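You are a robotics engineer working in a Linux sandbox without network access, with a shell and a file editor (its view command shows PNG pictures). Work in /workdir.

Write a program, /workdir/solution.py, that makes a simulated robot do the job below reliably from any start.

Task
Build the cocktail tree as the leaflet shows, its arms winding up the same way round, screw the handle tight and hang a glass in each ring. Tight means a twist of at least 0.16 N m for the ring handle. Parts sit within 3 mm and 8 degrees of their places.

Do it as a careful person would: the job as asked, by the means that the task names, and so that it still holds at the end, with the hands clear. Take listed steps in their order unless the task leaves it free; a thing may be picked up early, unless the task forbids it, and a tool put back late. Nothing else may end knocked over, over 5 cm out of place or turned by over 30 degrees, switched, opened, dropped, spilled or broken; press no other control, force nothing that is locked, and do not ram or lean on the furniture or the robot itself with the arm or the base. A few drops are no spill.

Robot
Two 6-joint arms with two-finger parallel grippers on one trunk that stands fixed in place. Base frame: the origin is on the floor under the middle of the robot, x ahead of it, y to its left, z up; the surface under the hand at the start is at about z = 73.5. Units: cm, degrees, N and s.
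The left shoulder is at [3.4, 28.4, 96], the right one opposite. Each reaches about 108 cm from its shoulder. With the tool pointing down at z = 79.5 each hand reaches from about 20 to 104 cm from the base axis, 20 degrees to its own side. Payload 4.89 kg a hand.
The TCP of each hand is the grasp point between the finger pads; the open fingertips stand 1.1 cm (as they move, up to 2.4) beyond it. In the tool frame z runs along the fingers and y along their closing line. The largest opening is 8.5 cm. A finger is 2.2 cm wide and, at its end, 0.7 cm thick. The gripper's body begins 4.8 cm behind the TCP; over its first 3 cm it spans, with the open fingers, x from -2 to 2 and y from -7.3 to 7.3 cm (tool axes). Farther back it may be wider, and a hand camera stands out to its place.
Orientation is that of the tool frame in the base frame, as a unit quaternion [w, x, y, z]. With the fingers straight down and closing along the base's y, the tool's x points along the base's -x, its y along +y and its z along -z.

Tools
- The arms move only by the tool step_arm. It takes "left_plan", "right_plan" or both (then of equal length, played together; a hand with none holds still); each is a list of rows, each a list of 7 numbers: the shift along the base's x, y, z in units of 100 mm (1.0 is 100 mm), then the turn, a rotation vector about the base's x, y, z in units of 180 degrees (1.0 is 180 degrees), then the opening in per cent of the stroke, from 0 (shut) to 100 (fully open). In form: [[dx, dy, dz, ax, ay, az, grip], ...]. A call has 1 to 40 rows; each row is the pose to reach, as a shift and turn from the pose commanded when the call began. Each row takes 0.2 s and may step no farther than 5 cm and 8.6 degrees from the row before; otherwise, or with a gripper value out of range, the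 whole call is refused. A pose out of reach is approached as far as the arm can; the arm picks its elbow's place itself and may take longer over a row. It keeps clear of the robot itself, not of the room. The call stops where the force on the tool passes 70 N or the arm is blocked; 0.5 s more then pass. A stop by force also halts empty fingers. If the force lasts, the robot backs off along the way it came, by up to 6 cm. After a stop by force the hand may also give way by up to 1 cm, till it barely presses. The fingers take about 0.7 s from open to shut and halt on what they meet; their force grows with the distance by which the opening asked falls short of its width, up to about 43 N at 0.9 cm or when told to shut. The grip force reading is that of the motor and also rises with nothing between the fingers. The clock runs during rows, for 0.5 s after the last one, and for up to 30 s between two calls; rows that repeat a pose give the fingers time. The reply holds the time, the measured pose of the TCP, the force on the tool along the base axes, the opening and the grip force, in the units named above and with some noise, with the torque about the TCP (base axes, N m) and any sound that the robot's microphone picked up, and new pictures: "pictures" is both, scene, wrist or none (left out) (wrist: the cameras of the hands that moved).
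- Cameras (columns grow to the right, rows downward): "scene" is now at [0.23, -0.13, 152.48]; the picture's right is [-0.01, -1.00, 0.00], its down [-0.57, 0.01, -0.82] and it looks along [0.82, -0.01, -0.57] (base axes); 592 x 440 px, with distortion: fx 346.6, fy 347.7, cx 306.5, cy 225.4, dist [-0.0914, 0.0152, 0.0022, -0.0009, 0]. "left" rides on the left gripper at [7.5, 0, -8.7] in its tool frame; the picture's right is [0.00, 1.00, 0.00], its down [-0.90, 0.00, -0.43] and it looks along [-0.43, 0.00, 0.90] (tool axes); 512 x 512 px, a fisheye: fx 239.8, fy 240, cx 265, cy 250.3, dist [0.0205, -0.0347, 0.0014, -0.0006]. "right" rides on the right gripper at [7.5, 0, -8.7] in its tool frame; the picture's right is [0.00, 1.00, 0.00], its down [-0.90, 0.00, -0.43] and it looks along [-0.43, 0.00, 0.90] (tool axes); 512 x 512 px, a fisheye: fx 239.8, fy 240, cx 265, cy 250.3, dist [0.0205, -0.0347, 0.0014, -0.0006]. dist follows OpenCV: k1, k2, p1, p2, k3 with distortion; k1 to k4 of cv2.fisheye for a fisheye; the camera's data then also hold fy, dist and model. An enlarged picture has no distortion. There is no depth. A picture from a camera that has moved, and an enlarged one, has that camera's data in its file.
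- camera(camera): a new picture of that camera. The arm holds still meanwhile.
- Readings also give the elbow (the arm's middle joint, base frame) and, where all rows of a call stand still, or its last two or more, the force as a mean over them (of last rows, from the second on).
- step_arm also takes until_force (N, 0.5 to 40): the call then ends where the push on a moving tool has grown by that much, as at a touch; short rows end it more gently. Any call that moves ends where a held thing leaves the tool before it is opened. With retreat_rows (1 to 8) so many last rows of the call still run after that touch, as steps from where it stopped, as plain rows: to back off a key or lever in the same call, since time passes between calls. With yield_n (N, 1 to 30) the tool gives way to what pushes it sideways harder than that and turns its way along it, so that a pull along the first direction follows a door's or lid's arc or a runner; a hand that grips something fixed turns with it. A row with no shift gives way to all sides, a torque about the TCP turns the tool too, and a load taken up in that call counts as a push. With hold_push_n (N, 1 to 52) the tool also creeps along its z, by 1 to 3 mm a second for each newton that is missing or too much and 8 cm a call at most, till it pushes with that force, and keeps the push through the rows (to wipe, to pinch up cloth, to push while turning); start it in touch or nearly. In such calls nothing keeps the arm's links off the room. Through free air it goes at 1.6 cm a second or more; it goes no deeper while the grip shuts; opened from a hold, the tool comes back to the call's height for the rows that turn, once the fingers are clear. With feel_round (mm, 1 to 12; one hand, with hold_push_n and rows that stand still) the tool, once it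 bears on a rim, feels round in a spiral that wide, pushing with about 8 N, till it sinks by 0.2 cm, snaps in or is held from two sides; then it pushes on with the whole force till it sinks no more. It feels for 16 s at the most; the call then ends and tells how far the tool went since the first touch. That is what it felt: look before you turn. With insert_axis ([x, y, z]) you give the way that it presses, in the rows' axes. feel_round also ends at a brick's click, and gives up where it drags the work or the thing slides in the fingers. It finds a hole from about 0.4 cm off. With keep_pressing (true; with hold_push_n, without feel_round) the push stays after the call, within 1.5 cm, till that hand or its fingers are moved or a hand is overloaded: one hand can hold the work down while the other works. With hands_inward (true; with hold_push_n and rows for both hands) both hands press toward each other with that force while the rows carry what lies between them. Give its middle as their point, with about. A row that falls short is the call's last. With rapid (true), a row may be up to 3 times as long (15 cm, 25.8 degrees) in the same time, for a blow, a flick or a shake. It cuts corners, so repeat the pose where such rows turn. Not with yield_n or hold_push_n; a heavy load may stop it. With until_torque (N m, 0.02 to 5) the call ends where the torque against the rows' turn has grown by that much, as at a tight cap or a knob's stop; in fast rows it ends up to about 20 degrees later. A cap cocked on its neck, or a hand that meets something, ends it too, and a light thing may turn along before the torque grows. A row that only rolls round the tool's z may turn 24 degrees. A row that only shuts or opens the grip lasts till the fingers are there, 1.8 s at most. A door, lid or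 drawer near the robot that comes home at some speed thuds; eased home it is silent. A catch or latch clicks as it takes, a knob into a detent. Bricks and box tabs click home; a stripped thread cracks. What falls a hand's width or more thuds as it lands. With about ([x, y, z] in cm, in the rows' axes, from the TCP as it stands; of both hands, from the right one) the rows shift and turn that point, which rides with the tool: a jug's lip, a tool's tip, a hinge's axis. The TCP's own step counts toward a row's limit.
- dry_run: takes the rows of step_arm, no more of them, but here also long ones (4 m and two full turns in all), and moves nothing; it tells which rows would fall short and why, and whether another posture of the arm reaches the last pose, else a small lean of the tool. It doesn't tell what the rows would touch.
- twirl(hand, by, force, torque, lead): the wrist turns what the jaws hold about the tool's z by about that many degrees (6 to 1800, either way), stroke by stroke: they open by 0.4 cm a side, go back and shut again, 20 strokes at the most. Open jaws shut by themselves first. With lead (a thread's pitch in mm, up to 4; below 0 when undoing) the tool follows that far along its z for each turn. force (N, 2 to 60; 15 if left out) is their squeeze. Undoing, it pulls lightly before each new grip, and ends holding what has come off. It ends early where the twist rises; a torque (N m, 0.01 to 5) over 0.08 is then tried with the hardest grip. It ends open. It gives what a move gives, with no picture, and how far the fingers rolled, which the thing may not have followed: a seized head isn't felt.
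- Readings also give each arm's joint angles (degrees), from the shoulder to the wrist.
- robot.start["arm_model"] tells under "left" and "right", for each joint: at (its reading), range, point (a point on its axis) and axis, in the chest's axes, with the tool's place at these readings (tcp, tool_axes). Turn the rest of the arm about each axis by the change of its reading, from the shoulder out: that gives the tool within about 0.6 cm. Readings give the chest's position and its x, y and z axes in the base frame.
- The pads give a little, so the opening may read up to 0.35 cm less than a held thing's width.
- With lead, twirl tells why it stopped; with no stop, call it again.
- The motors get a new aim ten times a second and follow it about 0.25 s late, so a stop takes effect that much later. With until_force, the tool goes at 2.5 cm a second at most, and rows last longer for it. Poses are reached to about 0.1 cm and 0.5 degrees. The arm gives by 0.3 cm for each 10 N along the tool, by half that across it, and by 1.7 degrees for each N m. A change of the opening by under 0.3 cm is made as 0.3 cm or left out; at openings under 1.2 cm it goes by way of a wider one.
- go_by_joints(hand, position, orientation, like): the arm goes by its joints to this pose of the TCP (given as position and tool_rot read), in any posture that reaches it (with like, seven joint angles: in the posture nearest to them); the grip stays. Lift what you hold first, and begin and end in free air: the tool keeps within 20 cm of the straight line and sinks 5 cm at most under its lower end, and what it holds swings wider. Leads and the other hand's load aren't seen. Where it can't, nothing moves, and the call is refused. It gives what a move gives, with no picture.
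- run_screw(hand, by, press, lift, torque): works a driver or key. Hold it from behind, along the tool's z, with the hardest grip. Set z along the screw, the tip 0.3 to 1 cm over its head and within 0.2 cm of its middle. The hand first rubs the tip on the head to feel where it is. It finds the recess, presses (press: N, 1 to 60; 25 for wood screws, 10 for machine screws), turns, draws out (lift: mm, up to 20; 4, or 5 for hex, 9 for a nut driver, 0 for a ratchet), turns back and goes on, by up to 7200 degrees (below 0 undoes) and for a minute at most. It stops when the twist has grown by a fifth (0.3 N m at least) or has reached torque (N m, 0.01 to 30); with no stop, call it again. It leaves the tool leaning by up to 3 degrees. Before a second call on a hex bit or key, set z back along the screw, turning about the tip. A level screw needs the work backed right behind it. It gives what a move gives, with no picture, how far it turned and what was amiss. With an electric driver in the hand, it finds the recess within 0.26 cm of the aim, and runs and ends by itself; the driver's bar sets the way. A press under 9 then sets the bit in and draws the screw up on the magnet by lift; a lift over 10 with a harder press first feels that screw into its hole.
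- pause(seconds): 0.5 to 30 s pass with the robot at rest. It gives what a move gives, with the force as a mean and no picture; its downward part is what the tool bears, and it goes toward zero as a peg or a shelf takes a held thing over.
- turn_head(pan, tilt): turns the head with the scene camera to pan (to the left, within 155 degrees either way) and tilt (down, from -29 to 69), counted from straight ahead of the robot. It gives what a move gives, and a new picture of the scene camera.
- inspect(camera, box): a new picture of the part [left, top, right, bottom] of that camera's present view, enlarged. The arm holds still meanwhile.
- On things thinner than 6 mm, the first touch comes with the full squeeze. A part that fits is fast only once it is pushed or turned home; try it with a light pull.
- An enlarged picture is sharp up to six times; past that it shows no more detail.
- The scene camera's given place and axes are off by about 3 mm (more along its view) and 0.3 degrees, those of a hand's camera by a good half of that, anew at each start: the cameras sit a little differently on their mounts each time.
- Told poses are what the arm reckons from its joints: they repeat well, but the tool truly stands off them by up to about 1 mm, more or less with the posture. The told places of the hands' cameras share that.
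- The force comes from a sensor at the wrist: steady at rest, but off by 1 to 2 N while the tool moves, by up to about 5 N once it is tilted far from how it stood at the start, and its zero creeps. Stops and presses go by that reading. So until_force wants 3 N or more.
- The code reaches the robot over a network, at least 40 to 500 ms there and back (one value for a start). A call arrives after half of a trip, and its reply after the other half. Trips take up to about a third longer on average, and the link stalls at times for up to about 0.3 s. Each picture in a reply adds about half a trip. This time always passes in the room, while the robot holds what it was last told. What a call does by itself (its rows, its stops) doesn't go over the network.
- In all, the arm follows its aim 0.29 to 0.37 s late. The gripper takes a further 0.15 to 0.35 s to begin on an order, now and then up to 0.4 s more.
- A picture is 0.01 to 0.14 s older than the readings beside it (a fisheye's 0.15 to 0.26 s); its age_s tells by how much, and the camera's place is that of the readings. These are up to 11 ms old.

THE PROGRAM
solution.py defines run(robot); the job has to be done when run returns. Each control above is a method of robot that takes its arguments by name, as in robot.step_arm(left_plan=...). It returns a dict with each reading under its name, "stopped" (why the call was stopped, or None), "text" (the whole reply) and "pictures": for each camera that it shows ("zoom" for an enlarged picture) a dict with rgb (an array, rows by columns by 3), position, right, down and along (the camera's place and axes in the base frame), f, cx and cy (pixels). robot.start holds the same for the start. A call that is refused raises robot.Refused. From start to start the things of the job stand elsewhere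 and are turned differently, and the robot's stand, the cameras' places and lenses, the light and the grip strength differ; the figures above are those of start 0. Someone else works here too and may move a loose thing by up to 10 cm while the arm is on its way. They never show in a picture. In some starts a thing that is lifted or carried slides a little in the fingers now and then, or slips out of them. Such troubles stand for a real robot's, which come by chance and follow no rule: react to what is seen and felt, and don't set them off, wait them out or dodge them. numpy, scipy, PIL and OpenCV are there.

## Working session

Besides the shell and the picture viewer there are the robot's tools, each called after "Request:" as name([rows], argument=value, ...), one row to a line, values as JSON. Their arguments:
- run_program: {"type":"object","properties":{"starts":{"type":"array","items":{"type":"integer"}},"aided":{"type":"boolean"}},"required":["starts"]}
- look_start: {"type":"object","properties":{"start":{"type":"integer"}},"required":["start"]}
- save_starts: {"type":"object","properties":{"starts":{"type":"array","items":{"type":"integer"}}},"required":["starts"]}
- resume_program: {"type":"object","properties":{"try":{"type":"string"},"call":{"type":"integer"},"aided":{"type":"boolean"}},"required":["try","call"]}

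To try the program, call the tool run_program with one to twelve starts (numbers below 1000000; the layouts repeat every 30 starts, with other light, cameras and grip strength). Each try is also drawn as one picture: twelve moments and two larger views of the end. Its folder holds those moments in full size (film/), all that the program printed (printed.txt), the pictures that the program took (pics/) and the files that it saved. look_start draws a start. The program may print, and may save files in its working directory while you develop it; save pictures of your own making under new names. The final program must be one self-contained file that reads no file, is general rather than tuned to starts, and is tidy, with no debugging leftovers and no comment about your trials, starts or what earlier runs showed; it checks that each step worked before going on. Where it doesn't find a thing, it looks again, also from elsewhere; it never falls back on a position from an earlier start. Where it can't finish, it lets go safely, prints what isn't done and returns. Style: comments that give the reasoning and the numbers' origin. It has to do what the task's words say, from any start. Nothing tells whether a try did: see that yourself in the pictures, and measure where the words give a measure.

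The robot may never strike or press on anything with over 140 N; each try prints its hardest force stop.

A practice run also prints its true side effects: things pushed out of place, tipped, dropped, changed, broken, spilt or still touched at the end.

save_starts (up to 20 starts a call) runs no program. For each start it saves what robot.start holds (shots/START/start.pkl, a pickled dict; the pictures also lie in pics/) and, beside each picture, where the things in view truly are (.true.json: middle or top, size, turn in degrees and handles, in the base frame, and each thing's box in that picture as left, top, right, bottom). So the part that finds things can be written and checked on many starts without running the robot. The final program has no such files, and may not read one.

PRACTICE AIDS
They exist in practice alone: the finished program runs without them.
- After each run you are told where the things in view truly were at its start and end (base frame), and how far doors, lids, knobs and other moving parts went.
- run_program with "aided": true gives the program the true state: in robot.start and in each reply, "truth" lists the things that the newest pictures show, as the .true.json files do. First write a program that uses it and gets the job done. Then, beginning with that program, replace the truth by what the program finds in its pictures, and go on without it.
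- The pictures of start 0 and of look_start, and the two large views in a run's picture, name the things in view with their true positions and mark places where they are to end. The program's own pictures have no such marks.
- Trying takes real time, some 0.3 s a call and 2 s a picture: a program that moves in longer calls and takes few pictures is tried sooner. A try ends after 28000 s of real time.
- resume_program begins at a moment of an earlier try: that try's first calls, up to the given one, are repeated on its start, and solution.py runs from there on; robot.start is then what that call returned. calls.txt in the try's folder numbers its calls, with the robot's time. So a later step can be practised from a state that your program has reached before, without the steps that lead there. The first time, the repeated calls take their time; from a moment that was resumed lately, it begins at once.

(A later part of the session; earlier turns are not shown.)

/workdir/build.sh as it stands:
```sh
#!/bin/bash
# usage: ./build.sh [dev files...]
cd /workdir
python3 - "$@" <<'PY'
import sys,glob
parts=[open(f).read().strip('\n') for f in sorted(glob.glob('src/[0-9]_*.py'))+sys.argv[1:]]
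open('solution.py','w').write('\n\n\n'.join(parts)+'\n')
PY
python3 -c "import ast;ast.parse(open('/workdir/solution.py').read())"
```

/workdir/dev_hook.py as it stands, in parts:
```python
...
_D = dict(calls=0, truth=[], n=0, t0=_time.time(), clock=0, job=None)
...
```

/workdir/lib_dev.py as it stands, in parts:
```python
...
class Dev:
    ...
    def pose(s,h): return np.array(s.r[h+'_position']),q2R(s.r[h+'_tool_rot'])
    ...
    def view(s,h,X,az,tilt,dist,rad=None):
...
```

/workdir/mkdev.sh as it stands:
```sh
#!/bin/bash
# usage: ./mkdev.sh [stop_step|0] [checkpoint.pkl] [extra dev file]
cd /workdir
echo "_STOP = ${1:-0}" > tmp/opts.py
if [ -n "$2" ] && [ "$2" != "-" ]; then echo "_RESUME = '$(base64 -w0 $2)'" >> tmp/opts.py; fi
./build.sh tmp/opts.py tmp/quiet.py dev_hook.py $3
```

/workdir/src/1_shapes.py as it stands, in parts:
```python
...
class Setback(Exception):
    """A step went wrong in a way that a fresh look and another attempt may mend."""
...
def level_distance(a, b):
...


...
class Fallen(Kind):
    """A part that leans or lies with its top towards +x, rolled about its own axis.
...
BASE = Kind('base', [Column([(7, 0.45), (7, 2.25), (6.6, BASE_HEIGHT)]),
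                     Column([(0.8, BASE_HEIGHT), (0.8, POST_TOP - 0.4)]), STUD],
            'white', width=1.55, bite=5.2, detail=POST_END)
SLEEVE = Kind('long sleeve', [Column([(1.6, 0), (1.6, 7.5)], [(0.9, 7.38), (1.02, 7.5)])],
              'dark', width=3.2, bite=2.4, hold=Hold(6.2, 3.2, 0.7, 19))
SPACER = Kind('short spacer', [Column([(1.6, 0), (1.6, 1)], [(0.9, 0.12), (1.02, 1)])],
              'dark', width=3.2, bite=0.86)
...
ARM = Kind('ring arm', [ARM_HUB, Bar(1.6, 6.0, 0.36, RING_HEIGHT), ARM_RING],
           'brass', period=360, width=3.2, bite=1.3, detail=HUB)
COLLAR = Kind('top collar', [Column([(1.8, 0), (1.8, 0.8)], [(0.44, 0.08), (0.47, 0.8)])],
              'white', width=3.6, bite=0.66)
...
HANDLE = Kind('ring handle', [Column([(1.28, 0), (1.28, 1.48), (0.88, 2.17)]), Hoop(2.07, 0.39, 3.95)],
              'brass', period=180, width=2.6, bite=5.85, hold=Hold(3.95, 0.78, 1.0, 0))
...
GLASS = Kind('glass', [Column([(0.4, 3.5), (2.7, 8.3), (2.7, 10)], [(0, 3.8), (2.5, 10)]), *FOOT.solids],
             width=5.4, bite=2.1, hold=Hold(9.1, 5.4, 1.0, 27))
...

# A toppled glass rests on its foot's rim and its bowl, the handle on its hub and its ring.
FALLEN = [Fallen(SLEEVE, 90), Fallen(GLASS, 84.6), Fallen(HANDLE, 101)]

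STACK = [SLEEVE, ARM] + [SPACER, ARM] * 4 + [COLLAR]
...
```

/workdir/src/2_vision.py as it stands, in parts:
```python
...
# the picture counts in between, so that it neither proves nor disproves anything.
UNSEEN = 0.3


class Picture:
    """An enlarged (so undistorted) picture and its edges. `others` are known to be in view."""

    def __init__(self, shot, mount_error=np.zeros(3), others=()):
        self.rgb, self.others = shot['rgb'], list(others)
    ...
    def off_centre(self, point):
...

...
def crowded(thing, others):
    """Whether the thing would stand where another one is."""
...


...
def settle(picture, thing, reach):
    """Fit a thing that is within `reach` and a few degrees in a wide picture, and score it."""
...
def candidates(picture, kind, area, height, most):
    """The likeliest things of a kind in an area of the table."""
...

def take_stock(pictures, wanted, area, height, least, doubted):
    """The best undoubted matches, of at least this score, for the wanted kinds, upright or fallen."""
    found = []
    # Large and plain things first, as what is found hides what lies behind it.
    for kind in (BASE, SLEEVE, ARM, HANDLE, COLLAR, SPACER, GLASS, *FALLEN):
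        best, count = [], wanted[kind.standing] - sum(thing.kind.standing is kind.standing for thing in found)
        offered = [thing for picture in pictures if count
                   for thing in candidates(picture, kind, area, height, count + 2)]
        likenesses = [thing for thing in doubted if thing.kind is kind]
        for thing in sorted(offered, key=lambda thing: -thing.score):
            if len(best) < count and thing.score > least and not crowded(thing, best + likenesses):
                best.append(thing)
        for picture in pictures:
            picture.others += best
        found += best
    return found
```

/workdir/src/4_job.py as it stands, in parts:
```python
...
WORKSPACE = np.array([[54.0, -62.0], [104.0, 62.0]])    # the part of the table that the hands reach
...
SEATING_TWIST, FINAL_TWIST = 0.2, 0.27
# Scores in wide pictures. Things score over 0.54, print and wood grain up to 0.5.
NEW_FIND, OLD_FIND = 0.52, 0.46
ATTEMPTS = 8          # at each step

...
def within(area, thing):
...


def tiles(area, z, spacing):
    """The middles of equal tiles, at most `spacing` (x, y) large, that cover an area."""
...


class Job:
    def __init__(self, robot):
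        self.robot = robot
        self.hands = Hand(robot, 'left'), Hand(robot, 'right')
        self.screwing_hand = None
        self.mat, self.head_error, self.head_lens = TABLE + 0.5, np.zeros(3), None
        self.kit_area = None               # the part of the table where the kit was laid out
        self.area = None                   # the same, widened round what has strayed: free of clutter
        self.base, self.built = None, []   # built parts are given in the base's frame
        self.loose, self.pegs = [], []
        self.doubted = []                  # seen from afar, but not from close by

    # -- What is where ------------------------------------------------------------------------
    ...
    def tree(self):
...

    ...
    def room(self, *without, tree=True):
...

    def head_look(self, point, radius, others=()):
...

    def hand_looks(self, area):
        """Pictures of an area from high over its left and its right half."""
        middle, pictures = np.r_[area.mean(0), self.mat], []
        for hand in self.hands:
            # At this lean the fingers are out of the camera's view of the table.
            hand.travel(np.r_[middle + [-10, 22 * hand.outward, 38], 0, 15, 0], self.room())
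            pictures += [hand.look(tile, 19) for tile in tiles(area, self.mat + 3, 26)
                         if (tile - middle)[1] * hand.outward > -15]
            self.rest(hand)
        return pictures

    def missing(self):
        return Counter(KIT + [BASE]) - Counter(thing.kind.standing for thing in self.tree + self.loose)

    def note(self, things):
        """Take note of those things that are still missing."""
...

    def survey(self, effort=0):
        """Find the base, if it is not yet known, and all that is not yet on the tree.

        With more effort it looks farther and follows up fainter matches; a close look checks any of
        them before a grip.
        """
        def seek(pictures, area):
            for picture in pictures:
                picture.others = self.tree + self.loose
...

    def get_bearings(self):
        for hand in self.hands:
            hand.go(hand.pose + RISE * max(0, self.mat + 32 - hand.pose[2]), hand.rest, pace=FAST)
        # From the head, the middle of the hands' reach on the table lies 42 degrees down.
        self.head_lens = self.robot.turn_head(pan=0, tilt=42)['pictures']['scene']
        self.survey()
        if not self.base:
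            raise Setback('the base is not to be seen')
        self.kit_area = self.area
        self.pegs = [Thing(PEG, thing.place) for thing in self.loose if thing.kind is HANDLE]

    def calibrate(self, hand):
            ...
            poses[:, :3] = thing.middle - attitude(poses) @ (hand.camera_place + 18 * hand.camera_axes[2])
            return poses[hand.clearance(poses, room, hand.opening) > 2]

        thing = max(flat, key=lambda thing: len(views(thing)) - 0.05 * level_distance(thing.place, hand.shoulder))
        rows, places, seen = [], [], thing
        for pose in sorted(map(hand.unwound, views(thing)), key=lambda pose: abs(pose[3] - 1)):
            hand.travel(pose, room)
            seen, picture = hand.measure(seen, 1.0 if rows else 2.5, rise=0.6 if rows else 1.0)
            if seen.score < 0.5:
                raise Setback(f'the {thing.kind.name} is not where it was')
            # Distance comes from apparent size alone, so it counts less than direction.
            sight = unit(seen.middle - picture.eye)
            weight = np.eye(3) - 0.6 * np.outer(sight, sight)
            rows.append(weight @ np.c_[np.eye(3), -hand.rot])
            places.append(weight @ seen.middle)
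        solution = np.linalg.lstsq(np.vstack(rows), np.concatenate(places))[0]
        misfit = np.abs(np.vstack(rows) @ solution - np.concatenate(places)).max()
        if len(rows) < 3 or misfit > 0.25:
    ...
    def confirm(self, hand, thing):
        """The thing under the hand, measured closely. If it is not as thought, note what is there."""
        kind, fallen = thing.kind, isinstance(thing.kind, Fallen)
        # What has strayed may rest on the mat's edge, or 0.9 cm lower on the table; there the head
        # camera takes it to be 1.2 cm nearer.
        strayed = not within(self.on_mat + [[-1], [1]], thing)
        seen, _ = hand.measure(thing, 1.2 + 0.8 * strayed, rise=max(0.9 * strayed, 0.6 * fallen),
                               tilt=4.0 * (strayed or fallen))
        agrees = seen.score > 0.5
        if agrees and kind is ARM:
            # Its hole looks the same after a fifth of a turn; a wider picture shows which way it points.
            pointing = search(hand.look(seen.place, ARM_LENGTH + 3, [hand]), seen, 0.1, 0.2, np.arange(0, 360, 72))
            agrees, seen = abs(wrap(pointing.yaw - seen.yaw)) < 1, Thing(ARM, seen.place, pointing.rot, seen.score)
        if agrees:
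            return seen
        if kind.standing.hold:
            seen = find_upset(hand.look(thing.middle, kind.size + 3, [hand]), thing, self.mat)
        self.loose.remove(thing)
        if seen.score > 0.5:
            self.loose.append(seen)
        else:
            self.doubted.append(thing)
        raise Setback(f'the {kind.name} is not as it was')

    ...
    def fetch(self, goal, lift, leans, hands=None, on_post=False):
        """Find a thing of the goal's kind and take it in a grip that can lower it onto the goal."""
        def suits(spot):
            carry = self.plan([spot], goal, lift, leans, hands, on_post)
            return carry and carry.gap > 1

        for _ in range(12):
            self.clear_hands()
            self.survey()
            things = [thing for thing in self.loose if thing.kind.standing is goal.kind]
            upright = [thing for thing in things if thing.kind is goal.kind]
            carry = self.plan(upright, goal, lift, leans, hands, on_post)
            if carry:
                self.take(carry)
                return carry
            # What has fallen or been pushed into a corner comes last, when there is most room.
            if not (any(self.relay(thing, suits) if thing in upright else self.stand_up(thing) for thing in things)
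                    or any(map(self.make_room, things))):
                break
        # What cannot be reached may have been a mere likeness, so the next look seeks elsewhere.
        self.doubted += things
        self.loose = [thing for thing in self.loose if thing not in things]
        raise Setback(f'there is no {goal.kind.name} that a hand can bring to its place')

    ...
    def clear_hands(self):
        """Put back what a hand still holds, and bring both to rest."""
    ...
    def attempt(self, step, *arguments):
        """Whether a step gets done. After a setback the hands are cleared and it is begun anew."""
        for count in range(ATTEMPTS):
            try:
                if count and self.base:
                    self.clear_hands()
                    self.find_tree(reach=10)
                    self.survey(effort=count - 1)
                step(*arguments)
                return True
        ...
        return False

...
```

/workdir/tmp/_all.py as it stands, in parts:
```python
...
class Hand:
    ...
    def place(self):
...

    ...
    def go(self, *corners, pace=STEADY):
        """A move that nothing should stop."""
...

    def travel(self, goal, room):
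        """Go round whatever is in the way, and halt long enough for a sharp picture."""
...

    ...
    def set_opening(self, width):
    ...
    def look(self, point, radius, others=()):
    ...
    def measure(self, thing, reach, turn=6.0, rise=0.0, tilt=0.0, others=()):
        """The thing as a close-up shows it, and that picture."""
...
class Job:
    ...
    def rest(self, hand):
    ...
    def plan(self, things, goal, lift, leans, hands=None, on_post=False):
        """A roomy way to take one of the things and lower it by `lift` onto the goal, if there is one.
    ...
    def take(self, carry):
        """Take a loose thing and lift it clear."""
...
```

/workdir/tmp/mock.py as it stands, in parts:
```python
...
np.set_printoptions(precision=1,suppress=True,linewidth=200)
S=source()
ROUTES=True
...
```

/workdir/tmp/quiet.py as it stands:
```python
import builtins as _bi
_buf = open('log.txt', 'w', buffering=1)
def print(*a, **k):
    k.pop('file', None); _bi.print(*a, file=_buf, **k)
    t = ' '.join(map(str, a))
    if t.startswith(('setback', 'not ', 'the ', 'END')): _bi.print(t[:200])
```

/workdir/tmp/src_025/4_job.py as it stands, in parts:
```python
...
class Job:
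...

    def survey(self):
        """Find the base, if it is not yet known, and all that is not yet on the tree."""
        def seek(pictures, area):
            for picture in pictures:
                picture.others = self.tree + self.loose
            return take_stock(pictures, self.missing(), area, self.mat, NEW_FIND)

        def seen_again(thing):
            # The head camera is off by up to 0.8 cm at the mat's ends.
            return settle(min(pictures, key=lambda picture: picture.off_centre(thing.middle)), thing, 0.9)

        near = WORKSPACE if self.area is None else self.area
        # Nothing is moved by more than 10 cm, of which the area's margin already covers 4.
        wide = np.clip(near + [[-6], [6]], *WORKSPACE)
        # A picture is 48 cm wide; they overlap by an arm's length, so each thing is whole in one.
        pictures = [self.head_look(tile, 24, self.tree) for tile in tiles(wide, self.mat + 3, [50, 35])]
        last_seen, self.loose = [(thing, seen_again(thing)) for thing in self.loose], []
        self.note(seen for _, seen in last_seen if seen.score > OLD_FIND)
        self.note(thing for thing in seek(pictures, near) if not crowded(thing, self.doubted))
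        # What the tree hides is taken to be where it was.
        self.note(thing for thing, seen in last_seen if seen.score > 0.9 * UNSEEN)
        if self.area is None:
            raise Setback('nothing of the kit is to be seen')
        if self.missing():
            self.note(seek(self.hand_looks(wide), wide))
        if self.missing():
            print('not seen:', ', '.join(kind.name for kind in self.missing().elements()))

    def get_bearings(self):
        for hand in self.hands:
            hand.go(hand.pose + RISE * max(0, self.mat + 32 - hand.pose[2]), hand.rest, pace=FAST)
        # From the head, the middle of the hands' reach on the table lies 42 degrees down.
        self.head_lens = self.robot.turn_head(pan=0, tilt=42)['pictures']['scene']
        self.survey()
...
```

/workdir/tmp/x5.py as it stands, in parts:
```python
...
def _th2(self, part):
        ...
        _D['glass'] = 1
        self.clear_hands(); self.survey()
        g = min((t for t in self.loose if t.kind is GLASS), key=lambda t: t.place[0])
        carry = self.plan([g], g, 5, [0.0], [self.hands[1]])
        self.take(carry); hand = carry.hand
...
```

```bash
cd /workdir && cp -r src tmp/src_034 && python - <<'EOF'
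def edit(p,pairs):
    s=open(p).read()
    for a,b in pairs:
        assert s.count(a)==1,a
        s=s.replace(a,b)
    open(p,'w').write(s)
def between(p,a,b,new):
    s=open(p).read();i=s.index(a);j=s.index(b,i) if b else len(s)
    open(p,'w').write(s[:i]+new+s[j:])
edit('src/1_shapes.py',[('''# A toppled glass rests on its foot's rim and its bowl, the handle on its hub and its ring.
FALLEN = [Fallen(SLEEVE, 90), Fallen(GLASS, 84.6), Fallen(HANDLE, 101)]
''','''# Large and plain things are sought first, as what is found hides what lies behind it. A toppled
# handle rests on its hub and its ring, a glass on its foot's rim and its bowl.
SOUGHT = [BASE, SLEEVE, Fallen(SLEEVE, 90), ARM, HANDLE, Fallen(HANDLE, 101), COLLAR, SPACER,
          GLASS, Fallen(GLASS, 84.6)]
''')])
between('src/2_vision.py','def take_stock(',None,'''def take_stock(pictures, wanted, area, height, accept):
    """The best matches for the wanted kinds and counts, upright or fallen, that `accept` agrees to."""
    found = []
    for kind in SOUGHT:
        best, tried = [], []
        count = wanted[kind.standing] - sum(thing.kind.standing is kind.standing for thing in found)
        offered = [thing for picture in pictures if count
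                   for thing in candidates(picture, kind, area, height, count + 2)]
        for thing in sorted(offered, key=lambda thing: -thing.score):
            fresh = not crowded(thing, best) and all(level_distance(thing.place, other.place) > 1 for other in tried)
            if fresh and len(best) < count and len(tried) < count + 6 and thing.score > FAINT_MATCH:
                tried.append(thing)
                if accept(thing):
                    best.append(thing)
        for picture in pictures:
            picture.others += best
        found += best
    return found
''')
edit('src/2_vision.py',[('''UNSEEN = 0.3
''','''UNSEEN = 0.3
# In wide pictures the kit scores from 0.54 up, or less where it is partly hidden. Print and wood
# grain come to 0.5, dark foliage to 0.58.
FAINT_MATCH, FAIR_MATCH, SURE_MATCH = 0.45, 0.52, 0.6
# Of an outline fitted to a close-up, over this share lies on edges only if the thing is there.
CLOSE_FIT = 0.5
''')])
J='src/4_job.py'
between(J,'    def hand_looks(','    def missing(','''    def overlook(self, hand):
        """Bring a hand high over its half of the kit, leaning so that the fingers are out of the view."""
        middle = np.r_[self.kit_area.mean(0), self.mat]
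        hand.travel(np.r_[middle + [-10, 22 * hand.outward, 38], 0, 15, 0], self.room())

    def hand_looks(self):
        """Pictures of the whole workspace, each from the hand that is over that side of it."""
        pictures = []
        for hand in self.hands:
            self.overlook(hand)
            pictures += [hand.look(tile, 19) for tile in tiles(WORKSPACE, self.mat + 3, 27)
                         if (hand.place - tile)[1] * hand.outward < 35]
        return pictures

    def close_up(self, hand, thing, others=()):
        """A loose thing as a hand's camera measures it."""
        # What has strayed may rest on the mat's edge, or 0.9 cm lower on the table, where the head
        # camera takes it to be 1.2 cm farther off.
        fallen, strayed = isinstance(thing.kind, Fallen), not within(self.on_mat + [[-1], [1]], thing)
        return hand.measure(thing, 1.2 + 0.8 * strayed, rise=max(0.9 * strayed, 0.6 * fallen),
                            tilt=4.0 * (strayed or fallen), others=others)[0]

    def believable(self, thing):
        """Whether a match is the real thing. In doubt a hand checks, from high over any clutter."""
        if self.kit_area is None:
            return thing.score > FAIR_MATCH
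        if thing.score > SURE_MATCH and within(self.on_mat, thing):
            return True
        hand = self.hands[int(thing.place[1] < self.kit_area[:, 1].mean())]
        self.overlook(hand)
        return self.close_up(hand, thing, self.tree + self.loose).score > CLOSE_FIT

''')
between(J,'    def survey(','    def get_bearings(','''    def survey(self):
        """Find the base, if it is not yet known, and all that is not yet on the tree."""
        def seek(pictures, area):
            for picture in pictures:
                picture.others = self.tree + self.loose
            self.note(take_stock(pictures, self.missing(), area, self.mat, self.believable))

        def seen_again(thing):
            # The head camera is off by up to 0.8 cm at the mat's ends.
            return settle(min(pictures, key=lambda picture: picture.off_centre(thing.middle)), thing, 0.9)

        self.clear_hands()
        # Nothing is moved by more than 10 cm, of which the area's margin already covers 4.
        area = WORKSPACE if self.area is None else np.clip(self.area + [[-6], [6]], *WORKSPACE)
        # A picture is 48 cm wide; they overlap by an arm's length, so each thing is whole in one.
        pictures = [self.head_look(tile, 24, self.tree) for tile in tiles(area, self.mat + 3, [50, 35])]
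        last_seen = [(thing, seen_again(thing)) for thing in self.loose]
        self.loose, self.area = [], self.kit_area
        self.note(seen for _, seen in last_seen if seen.score > FAINT_MATCH)
        seek(pictures, area)
        if self.area is None:
            raise Setback('nothing of the kit is to be seen')
        if self.kit_area is None:
            self.kit_area = self.area
        # What the tree hides is taken to be where it was.
        self.note(thing for thing, seen in last_seen if seen.score > 0.9 * UNSEEN)
        if self.missing():
            seek(self.hand_looks(), WORKSPACE)
        if self.missing():
            print('not seen:', ', '.join(kind.name for kind in self.missing().elements()))
        self.clear_hands()

''')
between(J,'''        kind, fallen = thing.kind, isinstance(thing.kind, Fallen)
        # What has strayed''','''        if agrees and kind is ARM''','''        kind, seen = thing.kind, self.close_up(hand, thing)
        agrees = seen.score > CLOSE_FIT
''')
edit(J,[('''        self.kit_area = self.area
        self.pegs''','''        self.pegs'''),
('''# Scores in wide pictures. Things score over 0.54, print and wood grain up to 0.5.
NEW_FIND, OLD_FIND = 0.52, 0.46
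''',''),
('''        self.doubted = []                  # seen from afar, but not from close by
''',''),
('''        if seen.score > 0.5:
            self.loose.append(seen)
        else:
            self.doubted.append(thing)
''','''        if seen.score > CLOSE_FIT:
            self.loose.append(seen)
'''),
('''        # What cannot be reached may have been a mere likeness, so the next look seeks elsewhere.
        self.doubted += things
        self.loose = [thing for thing in self.loose if thing not in things]
''',''),
('''            self.clear_hands()
            self.survey()
            things =''','''            self.survey()
            things ='''),
('self.survey(effort=count - 1)','self.survey()'),
('            if seen.score < 0.5:\n','            if seen.score < CLOSE_FIT:\n'),
])
EOF
grep -n "FALLEN" -r src tmp/mock.py tmp/m?.py dev_hook.py devlib.py | cut -c1-80; sed -i 's/^S=source()$/S=source();S.FALLEN=[S.SOUGHT[2],S.SOUGHT[9],S.SOUGHT[5]]/' tmp/mock.py; grep -n "def attempt" -A14 src/4_job.py
```

```text
tmp/mock.py:60:        kind=[k for k in S.FALLEN if k.standing is thing.kind][0]
tmp/m4.py:11:    new=S.Thing(S.FALLEN[0],g.place,S.spin(rng.uniform(0,360)))
tmp/m5.py:9:    new=S.Thing(S.FALLEN[0],g.place,S.spin(a))
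tmp/m6.py:11:        new=S.Thing(S.FALLEN[1],[0,0,J.mat],S.spin(rng.uniform(0,36
682:    def attempt(self, step, *arguments):
683-        """Whether a step gets done. After a setback the hands are cleared and it is begun anew."""
684-        for count in range(ATTEMPTS):
685-            try:
686-                if count and self.base:
687-                    self.clear_hands()
688-                    self.find_tree(reach=10)
689-                    self.survey()
690-                step(*arguments)
691-                return True
692-            except (Setback, self.robot.Refused) as setback:
693-                print(f'setback: {setback}')
694-        return False
695-
696-    def let_go(self):
```

```bash
cd /workdir && cat > tmp/x6.py <<'EOF'
def _second(self, t):
    hand = self.hands[int(t.place[1] < self.kit_area[:, 1].mean())]
    if level_distance(hand.place, hand.rest[:3]) < 1: self.overlook(hand)
    return self.close_up(hand, t, self.tree + [o for o in self.loose if o is not t]).score
def _tag(t): return 'F' * isinstance(t.kind, Fallen) + t.kind.name.split()[-1][:3]
def _th2(self, part):
    if not _D.get('glass'):
        _D['glass'] = 1
        self.survey()
        print('TRUE', ' '.join('%s%.2f/%.2f' % (_tag(t), t.score, _second(self, t)) for t in self.loose))
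        self.clear_hands()
        def rec(t):
            out.append('%s(%.0f,%.0f)%.2f/%.2f' % (_tag(t), *t.place[:2], t.score, _second(self, t))); return False
        for name in ('head', 'hand'):
            pics = self.hand_looks() if name == 'hand' else [self.head_look(tile, 24, self.tree) for tile in tiles(np.clip(self.area + [[-6], [6]], *WORKSPACE), self.mat + 3, [50, 35])]
            for p in pics: p.others = self.tree + self.loose
            out = []; t0 = _time.time()
            take_stock(pics, Counter([SLEEVE, ARM, HANDLE, COLLAR, SPACER, GLASS]), WORKSPACE, self.mat, rec)
            print('FALSE', name, len(pics), '%.0fs' % (_time.time() - t0), ' '.join(out))
            self.clear_hands()
        g = min((t for t in self.loose if t.kind is GLASS), key=lambda t: t.place[0])
        carry = self.plan([g], g, 5, [0.0], [self.hands[1]])
        self.take(carry); hand = carry.hand
        rng = np.random.default_rng(int(self.mat * 1e4))
        hand.travel(np.r_[70, -20, hand.pose[2], rng.choice([-90, 90, 120, -120]), 0, 0], self.room())
        hand.go(hand.pose + [0, 0, -5, 0, -40, 0])
        hand.set_opening(8)
        raise Setback('dev: dropped')
    print('TRUE', ' '.join('%s(%.0f,%.0f)%.2f/%.2f' % (_tag(t), *t.place[:2], t.score, _second(self, t)) for t in self.loose if t.kind.standing is GLASS))
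    self.clear_hands()
_th2.__name__ = 'thread'
Job.thread = _th2
EOF
./mkdev.sh 5 - tmp/x6.py
```

```text
(no output)
```

Request:
run_program(starts=[53,54,55,56])

```text
start 53: the program ran to its end; ended at 405 s after 191 calls; force stops 0; side effects: tree glass4 on the floor; picture: runs/035_start53/film.png
truly, at the start (base frame, cm): long sleeve middle [90.3, -4.5, 78.1], turned -90.0 degrees; ring arm middle [90.8, 27.2, 75.4], turned 90.0 degrees; cordial glass middle [90.8, -18.0, 79.4], turned -90.0 degrees; short spacer middle [82.8, -4.0, 74.9], turned -90.0 degrees; ring arm middle [81.8, 27.2, 75.4], turned 90.0 degrees; cordial glass middle [90.8, -28.0, 79.4], turned -90.0 degrees; short spacer middle [75.8, -4.0, 74.9], turned -90.0 degrees; ring arm middle [72.8, 27.2, 75.4], turned 90.0 degrees; cordial glass middle [81.3, -18.5, 79.4], turned -90.0 degrees; short spacer middle [75.8, -10.5, 74.9], turned -90.0 degrees; ring arm middle [87.8, 42.2, 75.4], turned 90.0 degrees; cordial glass middle [81.3, -28.5, 79.4], turned -90.0 degrees; short spacer middle [82.8, -10.5, 74.9], turned -90.0 degrees; ring arm middle [78.8, 42.2, 75.4], turned 90.0 degrees; cordial glass middle [72.3, -23.0, 79.4], turned -90.0 degrees; top collar middle [90.3, -11.0, 74.8], turned -90.0 degrees
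truly, at the end (base frame, cm): long sleeve middle [90.3, -4.5, 78.1], turned -90.0 degrees; ring arm middle [90.8, 27.2, 75.4], turned 90.0 degrees; cordial glass middle [90.8, -18.0, 79.4], turned -90.0 degrees; short spacer middle [82.8, -4.0, 74.9], turned -90.0 degrees; ring arm middle [81.8, 27.2, 75.4], turned 90.0 degrees; cordial glass middle [90.8, -28.0, 79.4], turned -90.0 degrees; short spacer middle [75.8, -4.0, 74.9], turned -90.0 degrees; ring arm middle [72.8, 27.2, 75.4], turned 90.0 degrees; cordial glass middle [81.3, -18.5, 79.4], turned -90.0 degrees; short spacer middle [75.8, -10.5, 74.9], turned -90.0 degrees; ring arm middle [87.8, 42.2, 75.4], turned 90.0 degrees; cordial glass middle [81.3, -28.5, 79.4], turned -90.0 degrees; short spacer middle [82.8, -10.5, 74.9], turned -90.0 degrees; ring arm middle [78.8, 42.2, 75.4], turned 90.0 degrees; cordial glass middle [9.5, -37.1, 5.0], turned -23.0 degrees; top collar middle [90.3, -11.0, 74.8], turned -90.0 degrees
setback: dev: dropped
the glass has slipped out of the fingers
not seen: glass
END calls 191 clock 405 real 645

start 54: the program ran to its end; ended at 346 s after 151 calls; force stops 0; side effects: none; picture: runs/035_start54/film.png
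truly, at the start (base frame, cm): long sleeve middle [90.3, -4.5, 78.1], turned -90.0 degrees; ring arm middle [90.8, 27.2, 75.4], turned 90.0 degrees; cordial glass middle [90.8, -18.0, 79.4], turned -90.0 degrees; short spacer middle [82.8, -4.0, 74.9], turned -90.0 degrees; ring arm middle [81.8, 27.2, 75.4], turned 90.0 degrees; cordial glass middle [90.8, -28.0, 79.4], turned -90.0 degrees; short spacer middle [75.8, -4.0, 74.9], turned -90.0 degrees; ring arm middle [72.8, 27.2, 75.4], turned 90.0 degrees; cordial glass middle [81.3, -18.5, 79.4], turned -90.0 degrees; short spacer middle [75.8, -10.5, 74.9], turned -90.0 degrees; ring arm middle [87.8, 42.2, 75.4], turned 90.0 degrees; cordial glass middle [81.3, -28.5, 79.4], turned -90.0 degrees; short spacer middle [82.8, -10.5, 74.9], turned -90.0 degrees; ring arm middle [78.8, 42.2, 75.4], turned 90.0 degrees; cordial glass middle [72.3, -23.0, 79.4], turned -90.0 degrees; top collar middle [90.3, -11.0, 74.8], turned -90.0 degrees
truly, at the end (base frame, cm): long sleeve middle [90.3, -4.5, 78.1], turned -90.0 degrees; ring arm middle [90.8, 27.2, 75.4], turned 90.0 degrees; cordial glass middle [90.8, -18.0, 79.4], turned -90.0 degrees; short spacer middle [82.8, -4.0, 74.9], turned -90.0 degrees; ring arm middle [81.8, 27.2, 75.4], turned 90.0 degrees; cordial glass middle [90.8, -28.0, 79.4], turned -90.0 degrees; short spacer middle [75.8, -4.0, 74.9], turned -90.0 degrees; ring arm middle [72.8, 27.2, 75.4], turned 90.0 degrees; cordial glass middle [81.3, -18.5, 79.4], turned -90.0 degrees; short spacer middle [75.8, -10.5, 74.9], turned -90.0 degrees; ring arm middle [87.8, 42.2, 75.4], turned 90.0 degrees; cordial glass middle [81.3, -28.5, 79.4], turned -90.0 degrees; short spacer middle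 [82.8, -10.5, 74.9], turned -90.0 degrees; ring arm middle [78.8, 42.2, 75.4], turned 90.0 degrees; cordial glass middle [69.9, -20.0, 76.7], turned 0.0 degrees; top collar middle [90.3, -11.0, 74.8], turned -90.0 degrees
setback: dev: dropped
the glass has slipped out of the fingers
END calls 151 clock 345 real 541

start 55: the program ran to its end; ended at 395 s after 162 calls; force stops 0; side effects: none; picture: runs/035_start55/film.png
truly, at the start (base frame, cm): long sleeve middle [90.3, -4.5, 78.1], turned -90.0 degrees; ring arm middle [90.8, 27.2, 75.4], turned 90.0 degrees; cordial glass middle [90.8, -18.0, 79.4], turned -90.0 degrees; short spacer middle [82.8, -4.0, 74.9], turned -90.0 degrees; ring arm middle [81.8, 27.2, 75.4], turned 90.0 degrees; cordial glass middle [90.8, -28.0, 79.4], turned -90.0 degrees; short spacer middle [75.8, -4.0, 74.9], turned -90.0 degrees; ring arm middle [72.8, 27.2, 75.4], turned 90.0 degrees; cordial glass middle [81.3, -18.5, 79.4], turned -90.0 degrees; short spacer middle [75.8, -10.5, 74.9], turned -90.0 degrees; ring arm middle [87.8, 42.2, 75.4], turned 90.0 degrees; cordial glass middle [81.3, -28.5, 79.4], turned -90.0 degrees; short spacer middle [82.8, -10.5, 74.9], turned -90.0 degrees; ring arm middle [78.8, 42.2, 75.4], turned 90.0 degrees; cordial glass middle [72.3, -23.0, 79.4], turned -90.0 degrees; top collar middle [90.3, -11.0, 74.8], turned -90.0 degrees
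truly, at the end (base frame, cm): long sleeve middle [90.3, -4.5, 78.1], turned -90.0 degrees; ring arm middle [90.8, 27.2, 75.4], turned 90.0 degrees; cordial glass middle [90.8, -18.0, 79.4], turned -90.0 degrees; short spacer middle [82.8, -4.0, 74.9], turned -90.0 degrees; ring arm middle [81.8, 27.2, 75.4], turned 90.0 degrees; cordial glass middle [90.8, -28.0, 79.4], turned -90.0 degrees; short spacer middle [75.8, -4.0, 74.9], turned -90.0 degrees; ring arm middle [72.8, 27.2, 75.4], turned 90.0 degrees; cordial glass middle [81.3, -18.5, 79.4], turned -90.0 degrees; short spacer middle [75.8, -10.5, 74.9], turned -90.0 degrees; ring arm middle [87.8, 42.2, 75.4], turned 90.0 degrees; cordial glass middle [81.3, -28.5, 79.4], turned -90.0 degrees; short spacer middle [82.8, -10.5, 74.9], turned -90.0 degrees; ring arm middle [78.8, 42.2, 75.4], turned 90.0 degrees; cordial glass middle [70.2, -20.0, 76.7], turned 0.0 degrees; top collar middle [90.3, -11.0, 74.8], turned -90.0 degrees
setback: dev: dropped
the glass has slipped out of the fingers
END calls 162 clock 395 real 591

start 56: the program ran to its end; ended at 429 s after 208 calls; force stops 0; side effects: tree glass4 on the floor; picture: runs/035_start56/film.png
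truly, at the start (base frame, cm): long sleeve middle [90.3, -4.5, 78.1], turned -90.0 degrees; ring arm middle [90.8, 27.2, 75.4], turned 90.0 degrees; cordial glass middle [90.8, -18.0, 79.4], turned -90.0 degrees; short spacer middle [82.8, -4.0, 74.9], turned -90.0 degrees; ring arm middle [81.8, 27.2, 75.4], turned 90.0 degrees; cordial glass middle [90.8, -28.0, 79.4], turned -90.0 degrees; short spacer middle [75.8, -4.0, 74.9], turned -90.0 degrees; ring arm middle [72.8, 27.2, 75.4], turned 90.0 degrees; cordial glass middle [81.3, -18.5, 79.4], turned -90.0 degrees; short spacer middle [75.8, -10.5, 74.9], turned -90.0 degrees; ring arm middle [87.8, 42.2, 75.4], turned 90.0 degrees; cordial glass middle [81.3, -28.5, 79.4], turned -90.0 degrees; short spacer middle [82.8, -10.5, 74.9], turned -90.0 degrees; ring arm middle [78.8, 42.2, 75.4], turned 90.0 degrees; cordial glass middle [72.3, -23.0, 79.4], turned -90.0 degrees; top collar middle [90.3, -11.0, 74.8], turned -90.0 degrees
truly, at the end (base frame, cm): long sleeve middle [90.3, -4.5, 78.1], turned -90.0 degrees; ring arm middle [90.8, 27.2, 75.4], turned 90.0 degrees; cordial glass middle [90.8, -18.0, 79.4], turned -90.0 degrees; short spacer middle [82.8, -4.0, 74.9], turned -90.0 degrees; ring arm middle [81.8, 27.2, 75.4], turned 90.0 degrees; cordial glass middle [90.8, -28.0, 79.4], turned -90.0 degrees; short spacer middle [75.1, 4.0, 74.9], turned -87.0 degrees; ring arm middle [72.8, 27.2, 75.4], turned 90.0 degrees; cordial glass middle [81.3, -18.5, 79.4], turned -90.0 degrees; short spacer middle [75.8, -10.5, 74.9], turned -90.0 degrees; ring arm middle [87.8, 42.2, 75.4], turned 90.0 degrees; cordial glass middle [81.3, -28.5, 79.4], turned -90.0 degrees; short spacer middle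 [82.8, -10.5, 74.9], turned -90.0 degrees; ring arm middle [78.8, 42.2, 75.4], turned 90.0 degrees; cordial glass middle [48.8, -7.3, 2.3], turned -96.0 degrees; top collar middle [90.3, -11.0, 74.8], turned -90.0 degrees
setback: the short spacer is not where it was
setback: dev: dropped
the glass has slipped out of the fingers
not seen: glass
END calls 208 clock 429 real 674
```

```bash
cd /workdir && for s in 53 54 55 56; do echo == $s; grep -E "^TRUE|^FALSE|STOCK|Traceback|Error" runs/035_start$s/log.txt | cut -c1-620 | grep -v "kept 0"; done
```

```text
== 53
  c50 STOCK 10.4s kept 17 (min 0.55) new: 
TRUE sle0.71/0.95 arm0.63/0.93 arm0.62/0.93 arm0.61/0.87 arm0.61/0.92 arm0.60/0.89 han0.66/0.84 col0.72/0.87 spa0.68/0.97 spa0.66/0.93 spa0.67/0.91 spa0.65/0.85 gla0.59/0.86 gla0.60/0.86 gla0.59/0.75 gla0.57/0.82 gla0.55/0.87
FALSE head 3 51s Fsle(105,-27)0.48/0.46 Fsle(100,-40)0.48/0.48 han(68,43)0.45/0.42 Fgla(105,49)0.47/0.31
FALSE hand 12 199s sle(79,-4)0.54/0.21 Fsle(81,-43)0.60/0.27 Fsle(57,46)0.51/0.69 Fsle(91,-43)0.50/0.25 Fsle(99,-36)0.49/0.24 Fsle(103,-28)0.49/0.33 Fsle(82,-48)0.48/0.10 Fsle(57,36)0.47/0.52 arm(90,22)0.64/0.90 arm(87,37)0.64/0.88 han(87,37)0.50/0.33 han(90,22)0.48/0.19 Fhan(103,-29)0.45/0.22 col(87,46)0.55/0.43 col(78,46)0.47/0.25 col(105,56)0.46/0.36 spa(100,-27)0.68/0.22 spa(100,-26)0.46/0.35 spa(100,-46)0.46/0.15 gla(104,-28)0.52/0.25 gla(99,-27)0.48/0.22 gla(101,-27)0.47/0.23 gla(99,-33)0.46/0.29 gla(103,25)0.46/0.25 Fgla(105,53)0.56/0.31 Fgla(81,31)0.53/0.16 Fgla(90,30)0.50/0.20 Fgla(103,-43)0.50/0.33 Fgla
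  c185 STOCK 136.9s kept 16 (min 0.56) new: 
TRUE gla(81,-19)0.60/0.86 gla(91,-28)0.59/0.78 gla(91,-18)0.58/0.81 gla(81,-29)0.56/0.89
== 54
  c50 STOCK 10.0s kept 17 (min 0.56) new: 
TRUE sle0.71/0.94 arm0.63/0.94 arm0.62/0.94 arm0.60/0.92 arm0.61/0.94 arm0.60/0.88 han0.66/0.92 col0.72/0.91 spa0.67/0.98 spa0.65/0.96 spa0.65/0.88 spa0.67/0.93 gla0.58/0.78 gla0.58/0.73 gla0.56/0.89 gla0.56/0.84 gla0.56/0.83
FALSE head 3 58s Fsle(100,-40)0.48/0.45 Fhan(90,31)0.47/0.30 col(104,16)0.46/0.31 Fgla(104,17)0.52/0.29
FALSE hand 12 195s sle(100,-28)0.53/0.33 sle(79,-4)0.51/0.19 sle(79,-11)0.45/0.22 Fsle(103,-32)0.57/0.28 Fsle(81,-42)0.56/0.11 Fsle(87,44)0.54/0.30 Fsle(100,-27)0.53/0.29 Fsle(103,-29)0.52/0.29 Fsle(102,-48)0.51/0.16 Fsle(57,46)0.50/0.62 arm(90,22)0.67/0.96 arm(78,37)0.56/0.95 arm(105,-36)0.52/0.49 han(89,20)0.50/0.11 col(87,46)0.57/0.44 col(78,46)0.54/0.35 spa(100,-27)0.65/0.27 gla(104,-28)0.53/0.26 gla(100,-33)0.46/0.25 gla(99,-27)0.45/0.24 Fgla(87,45)0.51/0.14 Fgla(81,31)0.50/0.18 Fgla(89,30)0.49/0.20 Fgla(104,-27)0.48/0.24 Fgla(100,-40)0.47/0.32 Fgla(81,-42)0.47/0.09 Fgla(103,-37)0.46/0.27
  c144 STOCK 27.7s kept 16 (min 0.56) new: Fgla(69.7,-16.0,91|0.57)
TRUE gla(91,-18)0.58/0.80 gla(91,-28)0.58/0.76 gla(81,-19)0.56/0.84 gla(81,-29)0.57/0.83 Fgla(70,-16)0.57/0.74
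== 55
  c50 STOCK 11.2s kept 17 (min 0.48) new: 
TRUE sle0.75/0.97 arm0.66/0.94 arm0.65/0.94 arm0.64/0.92 arm0.64/0.95 arm0.64/0.89 han0.68/0.87 col0.70/0.90 spa0.72/0.92 spa0.70/0.92 spa0.70/0.83 spa0.72/0.97 gla0.54/0.75 gla0.52/0.83 gla0.52/0.85 gla0.48/0.84 gla0.50/0.85
FALSE head 3 67s Fsle(105,-29)0.51/0.32 gla(101,26)0.45/0.35 Fgla(104,40)0.52/0.31 Fgla(104,25)0.49/0.37 Fgla(99,22)0.47/0.30 Fgla(102,50)0.47/0.31
FALSE hand 12 205s sle(79,-4)0.53/0.18 Fsle(105,-44)0.57/0.56 Fsle(81,-42)0.56/0.26 Fsle(82,-47)0.49/0.08 Fsle(103,-33)0.48/0.16 Fsle(103,-44)0.47/0.33 Fsle(58,48)0.47/0.64 Fsle(99,-35)0.46/0.00 arm(90,22)0.64/0.95 arm(87,37)0.60/0.97 han(90,23)0.59/0.31 han(87,37)0.46/0.25 col(103,41)0.63/0.61 col(90,30)0.59/0.41 col(87,46)0.58/0.39 col(79,46)0.54/0.38 col(99,25)0.50/0.37 col(103,40)0.49/0.47 col(103,53)0.47/0.36 spa(100,-27)0.66/0.34 spa(100,-25)0.49/0.31 spa(78,37)0.48/0.69 gla(104,-28)0.52/0.24 gla(104,26)0.48/0.31 gla(102,26)0.48/0.29 gla(99,-27)0.47/0.29 gla(101,-26)0.47/0.23 gla(103,40)0.45/0.30 gla(102,25
  c155 STOCK 31.9s kept 16 (min 0.50) new: Fgla(69.9,-16.0,91|0.53)
TRUE gla(91,-28)0.53/0.78 gla(91,-18)0.50/0.83 gla(81,-19)0.51/0.85 gla(81,-29)0.52/0.83 Fgla(70,-16)0.53/0.67
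== 56
  c14 STOCK 2.9s kept 16 (min 0.49) new: spa(76.3,4.1,0|0.68)
  c57 STOCK 8.9s kept 17 (min 0.48) new: 
TRUE sle0.73/0.97 arm0.65/0.93 arm0.64/0.91 arm0.63/0.92 arm0.64/0.88 arm0.64/0.93 han0.67/0.90 col0.71/0.90 spa0.70/0.97 spa0.69/0.91 spa0.68/0.93 gla0.54/0.76 gla0.51/0.81 gla0.51/0.85 gla0.49/0.86 gla0.48/0.86 spa0.66/0.90
FALSE head 3 63s Fsle(105,-29)0.53/0.33 Fgla(105,33)0.51/0.36 Fgla(104,11)0.50/0.28 Fgla(100,15)0.48/0.33 Fgla(103,32)0.47/0.39 Fgla(103,43)0.47/0.32
FALSE hand 12 189s sle(80,-4)0.49/0.19 sle(80,1)0.45/0.18 Fsle(82,-43)0.57/0.32 Fsle(91,-43)0.53/0.25 Fsle(57,46)0.50/0.68 Fsle(100,-36)0.50/0.19 Fsle(104,-33)0.49/0.19 Fsle(102,8)0.49/0.43 Fsle(103,-28)0.49/0.34 han(87,36)0.48/0.26 Fhan(103,-29)0.47/0.23 col(90,30)0.59/0.38 col(87,46)0.53/0.40 col(104,33)0.52/0.56 col(78,46)0.51/0.32 col(101,19)0.51/0.47 col(104,46)0.48/0.36 spa(100,-27)0.65/0.31 spa(101,-25)0.53/0.29 gla(104,-28)0.53/0.28 gla(105,18)0.48/0.39 gla(102,-27)0.48/0.24 gla(99,-27)0.47/0.28 gla(104,46)0.45/0.31 Fgla(104,18)0.59/0.39 Fgla(104,46)0.51/0.30 Fgla(103,42)0.50/0.24 Fgla(103,-43)0.48/0.33 F
  c202 STOCK 148.9s kept 16 (min 0.49) new: 
TRUE gla(91,-28)0.55/0.76 gla(91,-18)0.52/0.81 gla(81,-29)0.52/0.86 gla(81,-19)0.49/0.85
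```

```bash
cd /workdir && for s in 53 55 56; do grep -E "kept 0" runs/035_start$s/log.txt | cut -c1-520; done; sed -n 1,12p runs/035_start56/log.txt | cut -c1-160; grep -E "^FALSE hand" runs/035_start5[3-6]/log.txt | grep -oE "Fgla\([0-9,-]+\)[0-9.]+/[0-9.]+" | sort -t/ -k2 -r | head -5
```

```text
  c7 STOCK 19.2s kept 0 (min 1.00) new: sle(90.9,-4.9,-0|0.72) arm(88.5,37.5,89|0.64) arm(79.4,37.5,89|0.63) arm(91.4,22.4,89|0.61) arm(82.4,22.4,89|0.60) arm(73.3,22.4,89|0.60) han(70.4,43.6,90|0.66) col(90.7,-11.4,0|0.72) spa(83.2,-10.9,-0|0.67) spa(83.2,-4.3,0|0.66) spa(76.2,-10.9,-0|0.66) spa(76.2,-4.3,0|0.66) gla(72.7,-23.4,-0|0.62) gla(81.8,-19.0,0|0.61) gla(91.2,-28.5,0|0.60) gla(91.4,-18.5,0|0.59) gla(81.7,-29.0,0|0.58)
  c7 STOCK 20.5s kept 0 (min 1.00) new: sle(91.1,-4.9,-0|0.75) arm(88.9,37.8,89|0.65) arm(79.7,37.8,89|0.65) arm(91.8,22.5,89|0.64) arm(82.7,22.6,89|0.63) arm(73.5,22.6,89|0.63) han(70.6,43.9,90|0.68) col(90.9,-11.4,0|0.71) spa(76.3,-10.9,-0|0.70) spa(83.4,-4.3,-0|0.70) spa(76.3,-4.3,0|0.70) spa(83.4,-10.9,0|0.70) gla(91.4,-28.7,-0|0.58) gla(91.6,-18.6,0|0.57) gla(81.9,-19.1,-0|0.56) gla(72.7,-23.5,0|0.55) gla(81.8,-29.2,0|0.54)
  c7 STOCK 19.4s kept 0 (min 1.00) new: sle(91.6,-4.5,-0|0.74) arm(89.4,38.1,90|0.66) arm(80.2,38.1,89|0.64) arm(92.3,22.9,89|0.63) arm(74.0,22.9,89|0.63) arm(83.2,22.9,89|0.63) han(71.1,44.1,91|0.67) col(91.5,-11.0,0|0.72) spa(84.0,-10.5,-0|0.69) spa(76.9,-10.5,-0|0.69) spa(84.0,-3.9,-0|0.69) spa(76.9,-3.9,-0|0.69) gla(92.0,-28.1,0|0.58) gla(92.1,-18.1,0|0.56) gla(82.4,-28.7,0|0.56) gla(73.4,-23.1,-0|0.53) gla(82.5,-18.6,0|0.52)
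STEP 1 get_bearings   [call 0, clock 0, real 0]
  c1 l [ 48.    56.01 103.99  -0.     0.     0.  ] n13  e[-0.04 -0.01  0.04] F[-1.1 -0.2  0. ] T[ 0.03 -0.17  0.01] w8.53/0 
  c2 r [ 48.   -55.99 103.99   0.     0.     0.  ] n10  e[-0.05  0.01  0.06] F[0.1 0.4 0.1] T[-0.07  0.03  0.  ] w8.53/0 
  c7 STOCK 19.4s kept 0 (min 1.00) new: sle(91.6,-4.5,-0|0.74) arm(89.4,38.1,90|0.66) arm(80.2,38.1,89|0.64) arm(92.3,22.9,89|0.63) arm(74.0,22.9,89|0.63) arm(8
STEP 2 calibrate left  [call 7, clock 7, real 26]
  c8 l [ 75.74  -3.07  81.9  -32.93  10.     0.  ] n22  e[ 0.01  0.01 -0.05] F[-1.2 -0.9 -0.1] T[ 0.09 -0.18  0.05] w8.53/0 
  c9 SEE short spacer [75.02 -1.51 73.12] yaw -0.0 tilt 0.0 score 0.23 moved [-1.88  2.41 -0.88] 0.0 truth-err 
setback: the short spacer is not where it was
  c10 l [ 48.    56.01 103.99  -0.     0.     0.  ] n22  e[-0.01 -0.06  0.02] F[-0.7 -0.3  0.6] T[ 0.02 -0.12  0.  ] w8.53/0 
  c11 SEE tree [88.57  9.18 74.  ] yaw 0.0 score 0.79 was [88.58  9.2  74.  ] 0.0 0.9s
  c14 STOCK 2.9s kept 16 (min 0.49) new: spa(76.3,4.1,0|0.68)
  c15 l [ 75.02   4.87  81.9  -28.34  10.     0.  ] n23  e[-0.02  0.02  0.02] F[-1.1 -0.7 -0.1] T[ 0.08 -0.15  0.04] w8.53/0 
Fgla(105,31)0.53/0.48
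Fgla(104,18)0.59/0.39
Fgla(101,39)0.58/0.39
Fgla(103,32)0.47/0.35
Fgla(103,24)0.54/0.34
```

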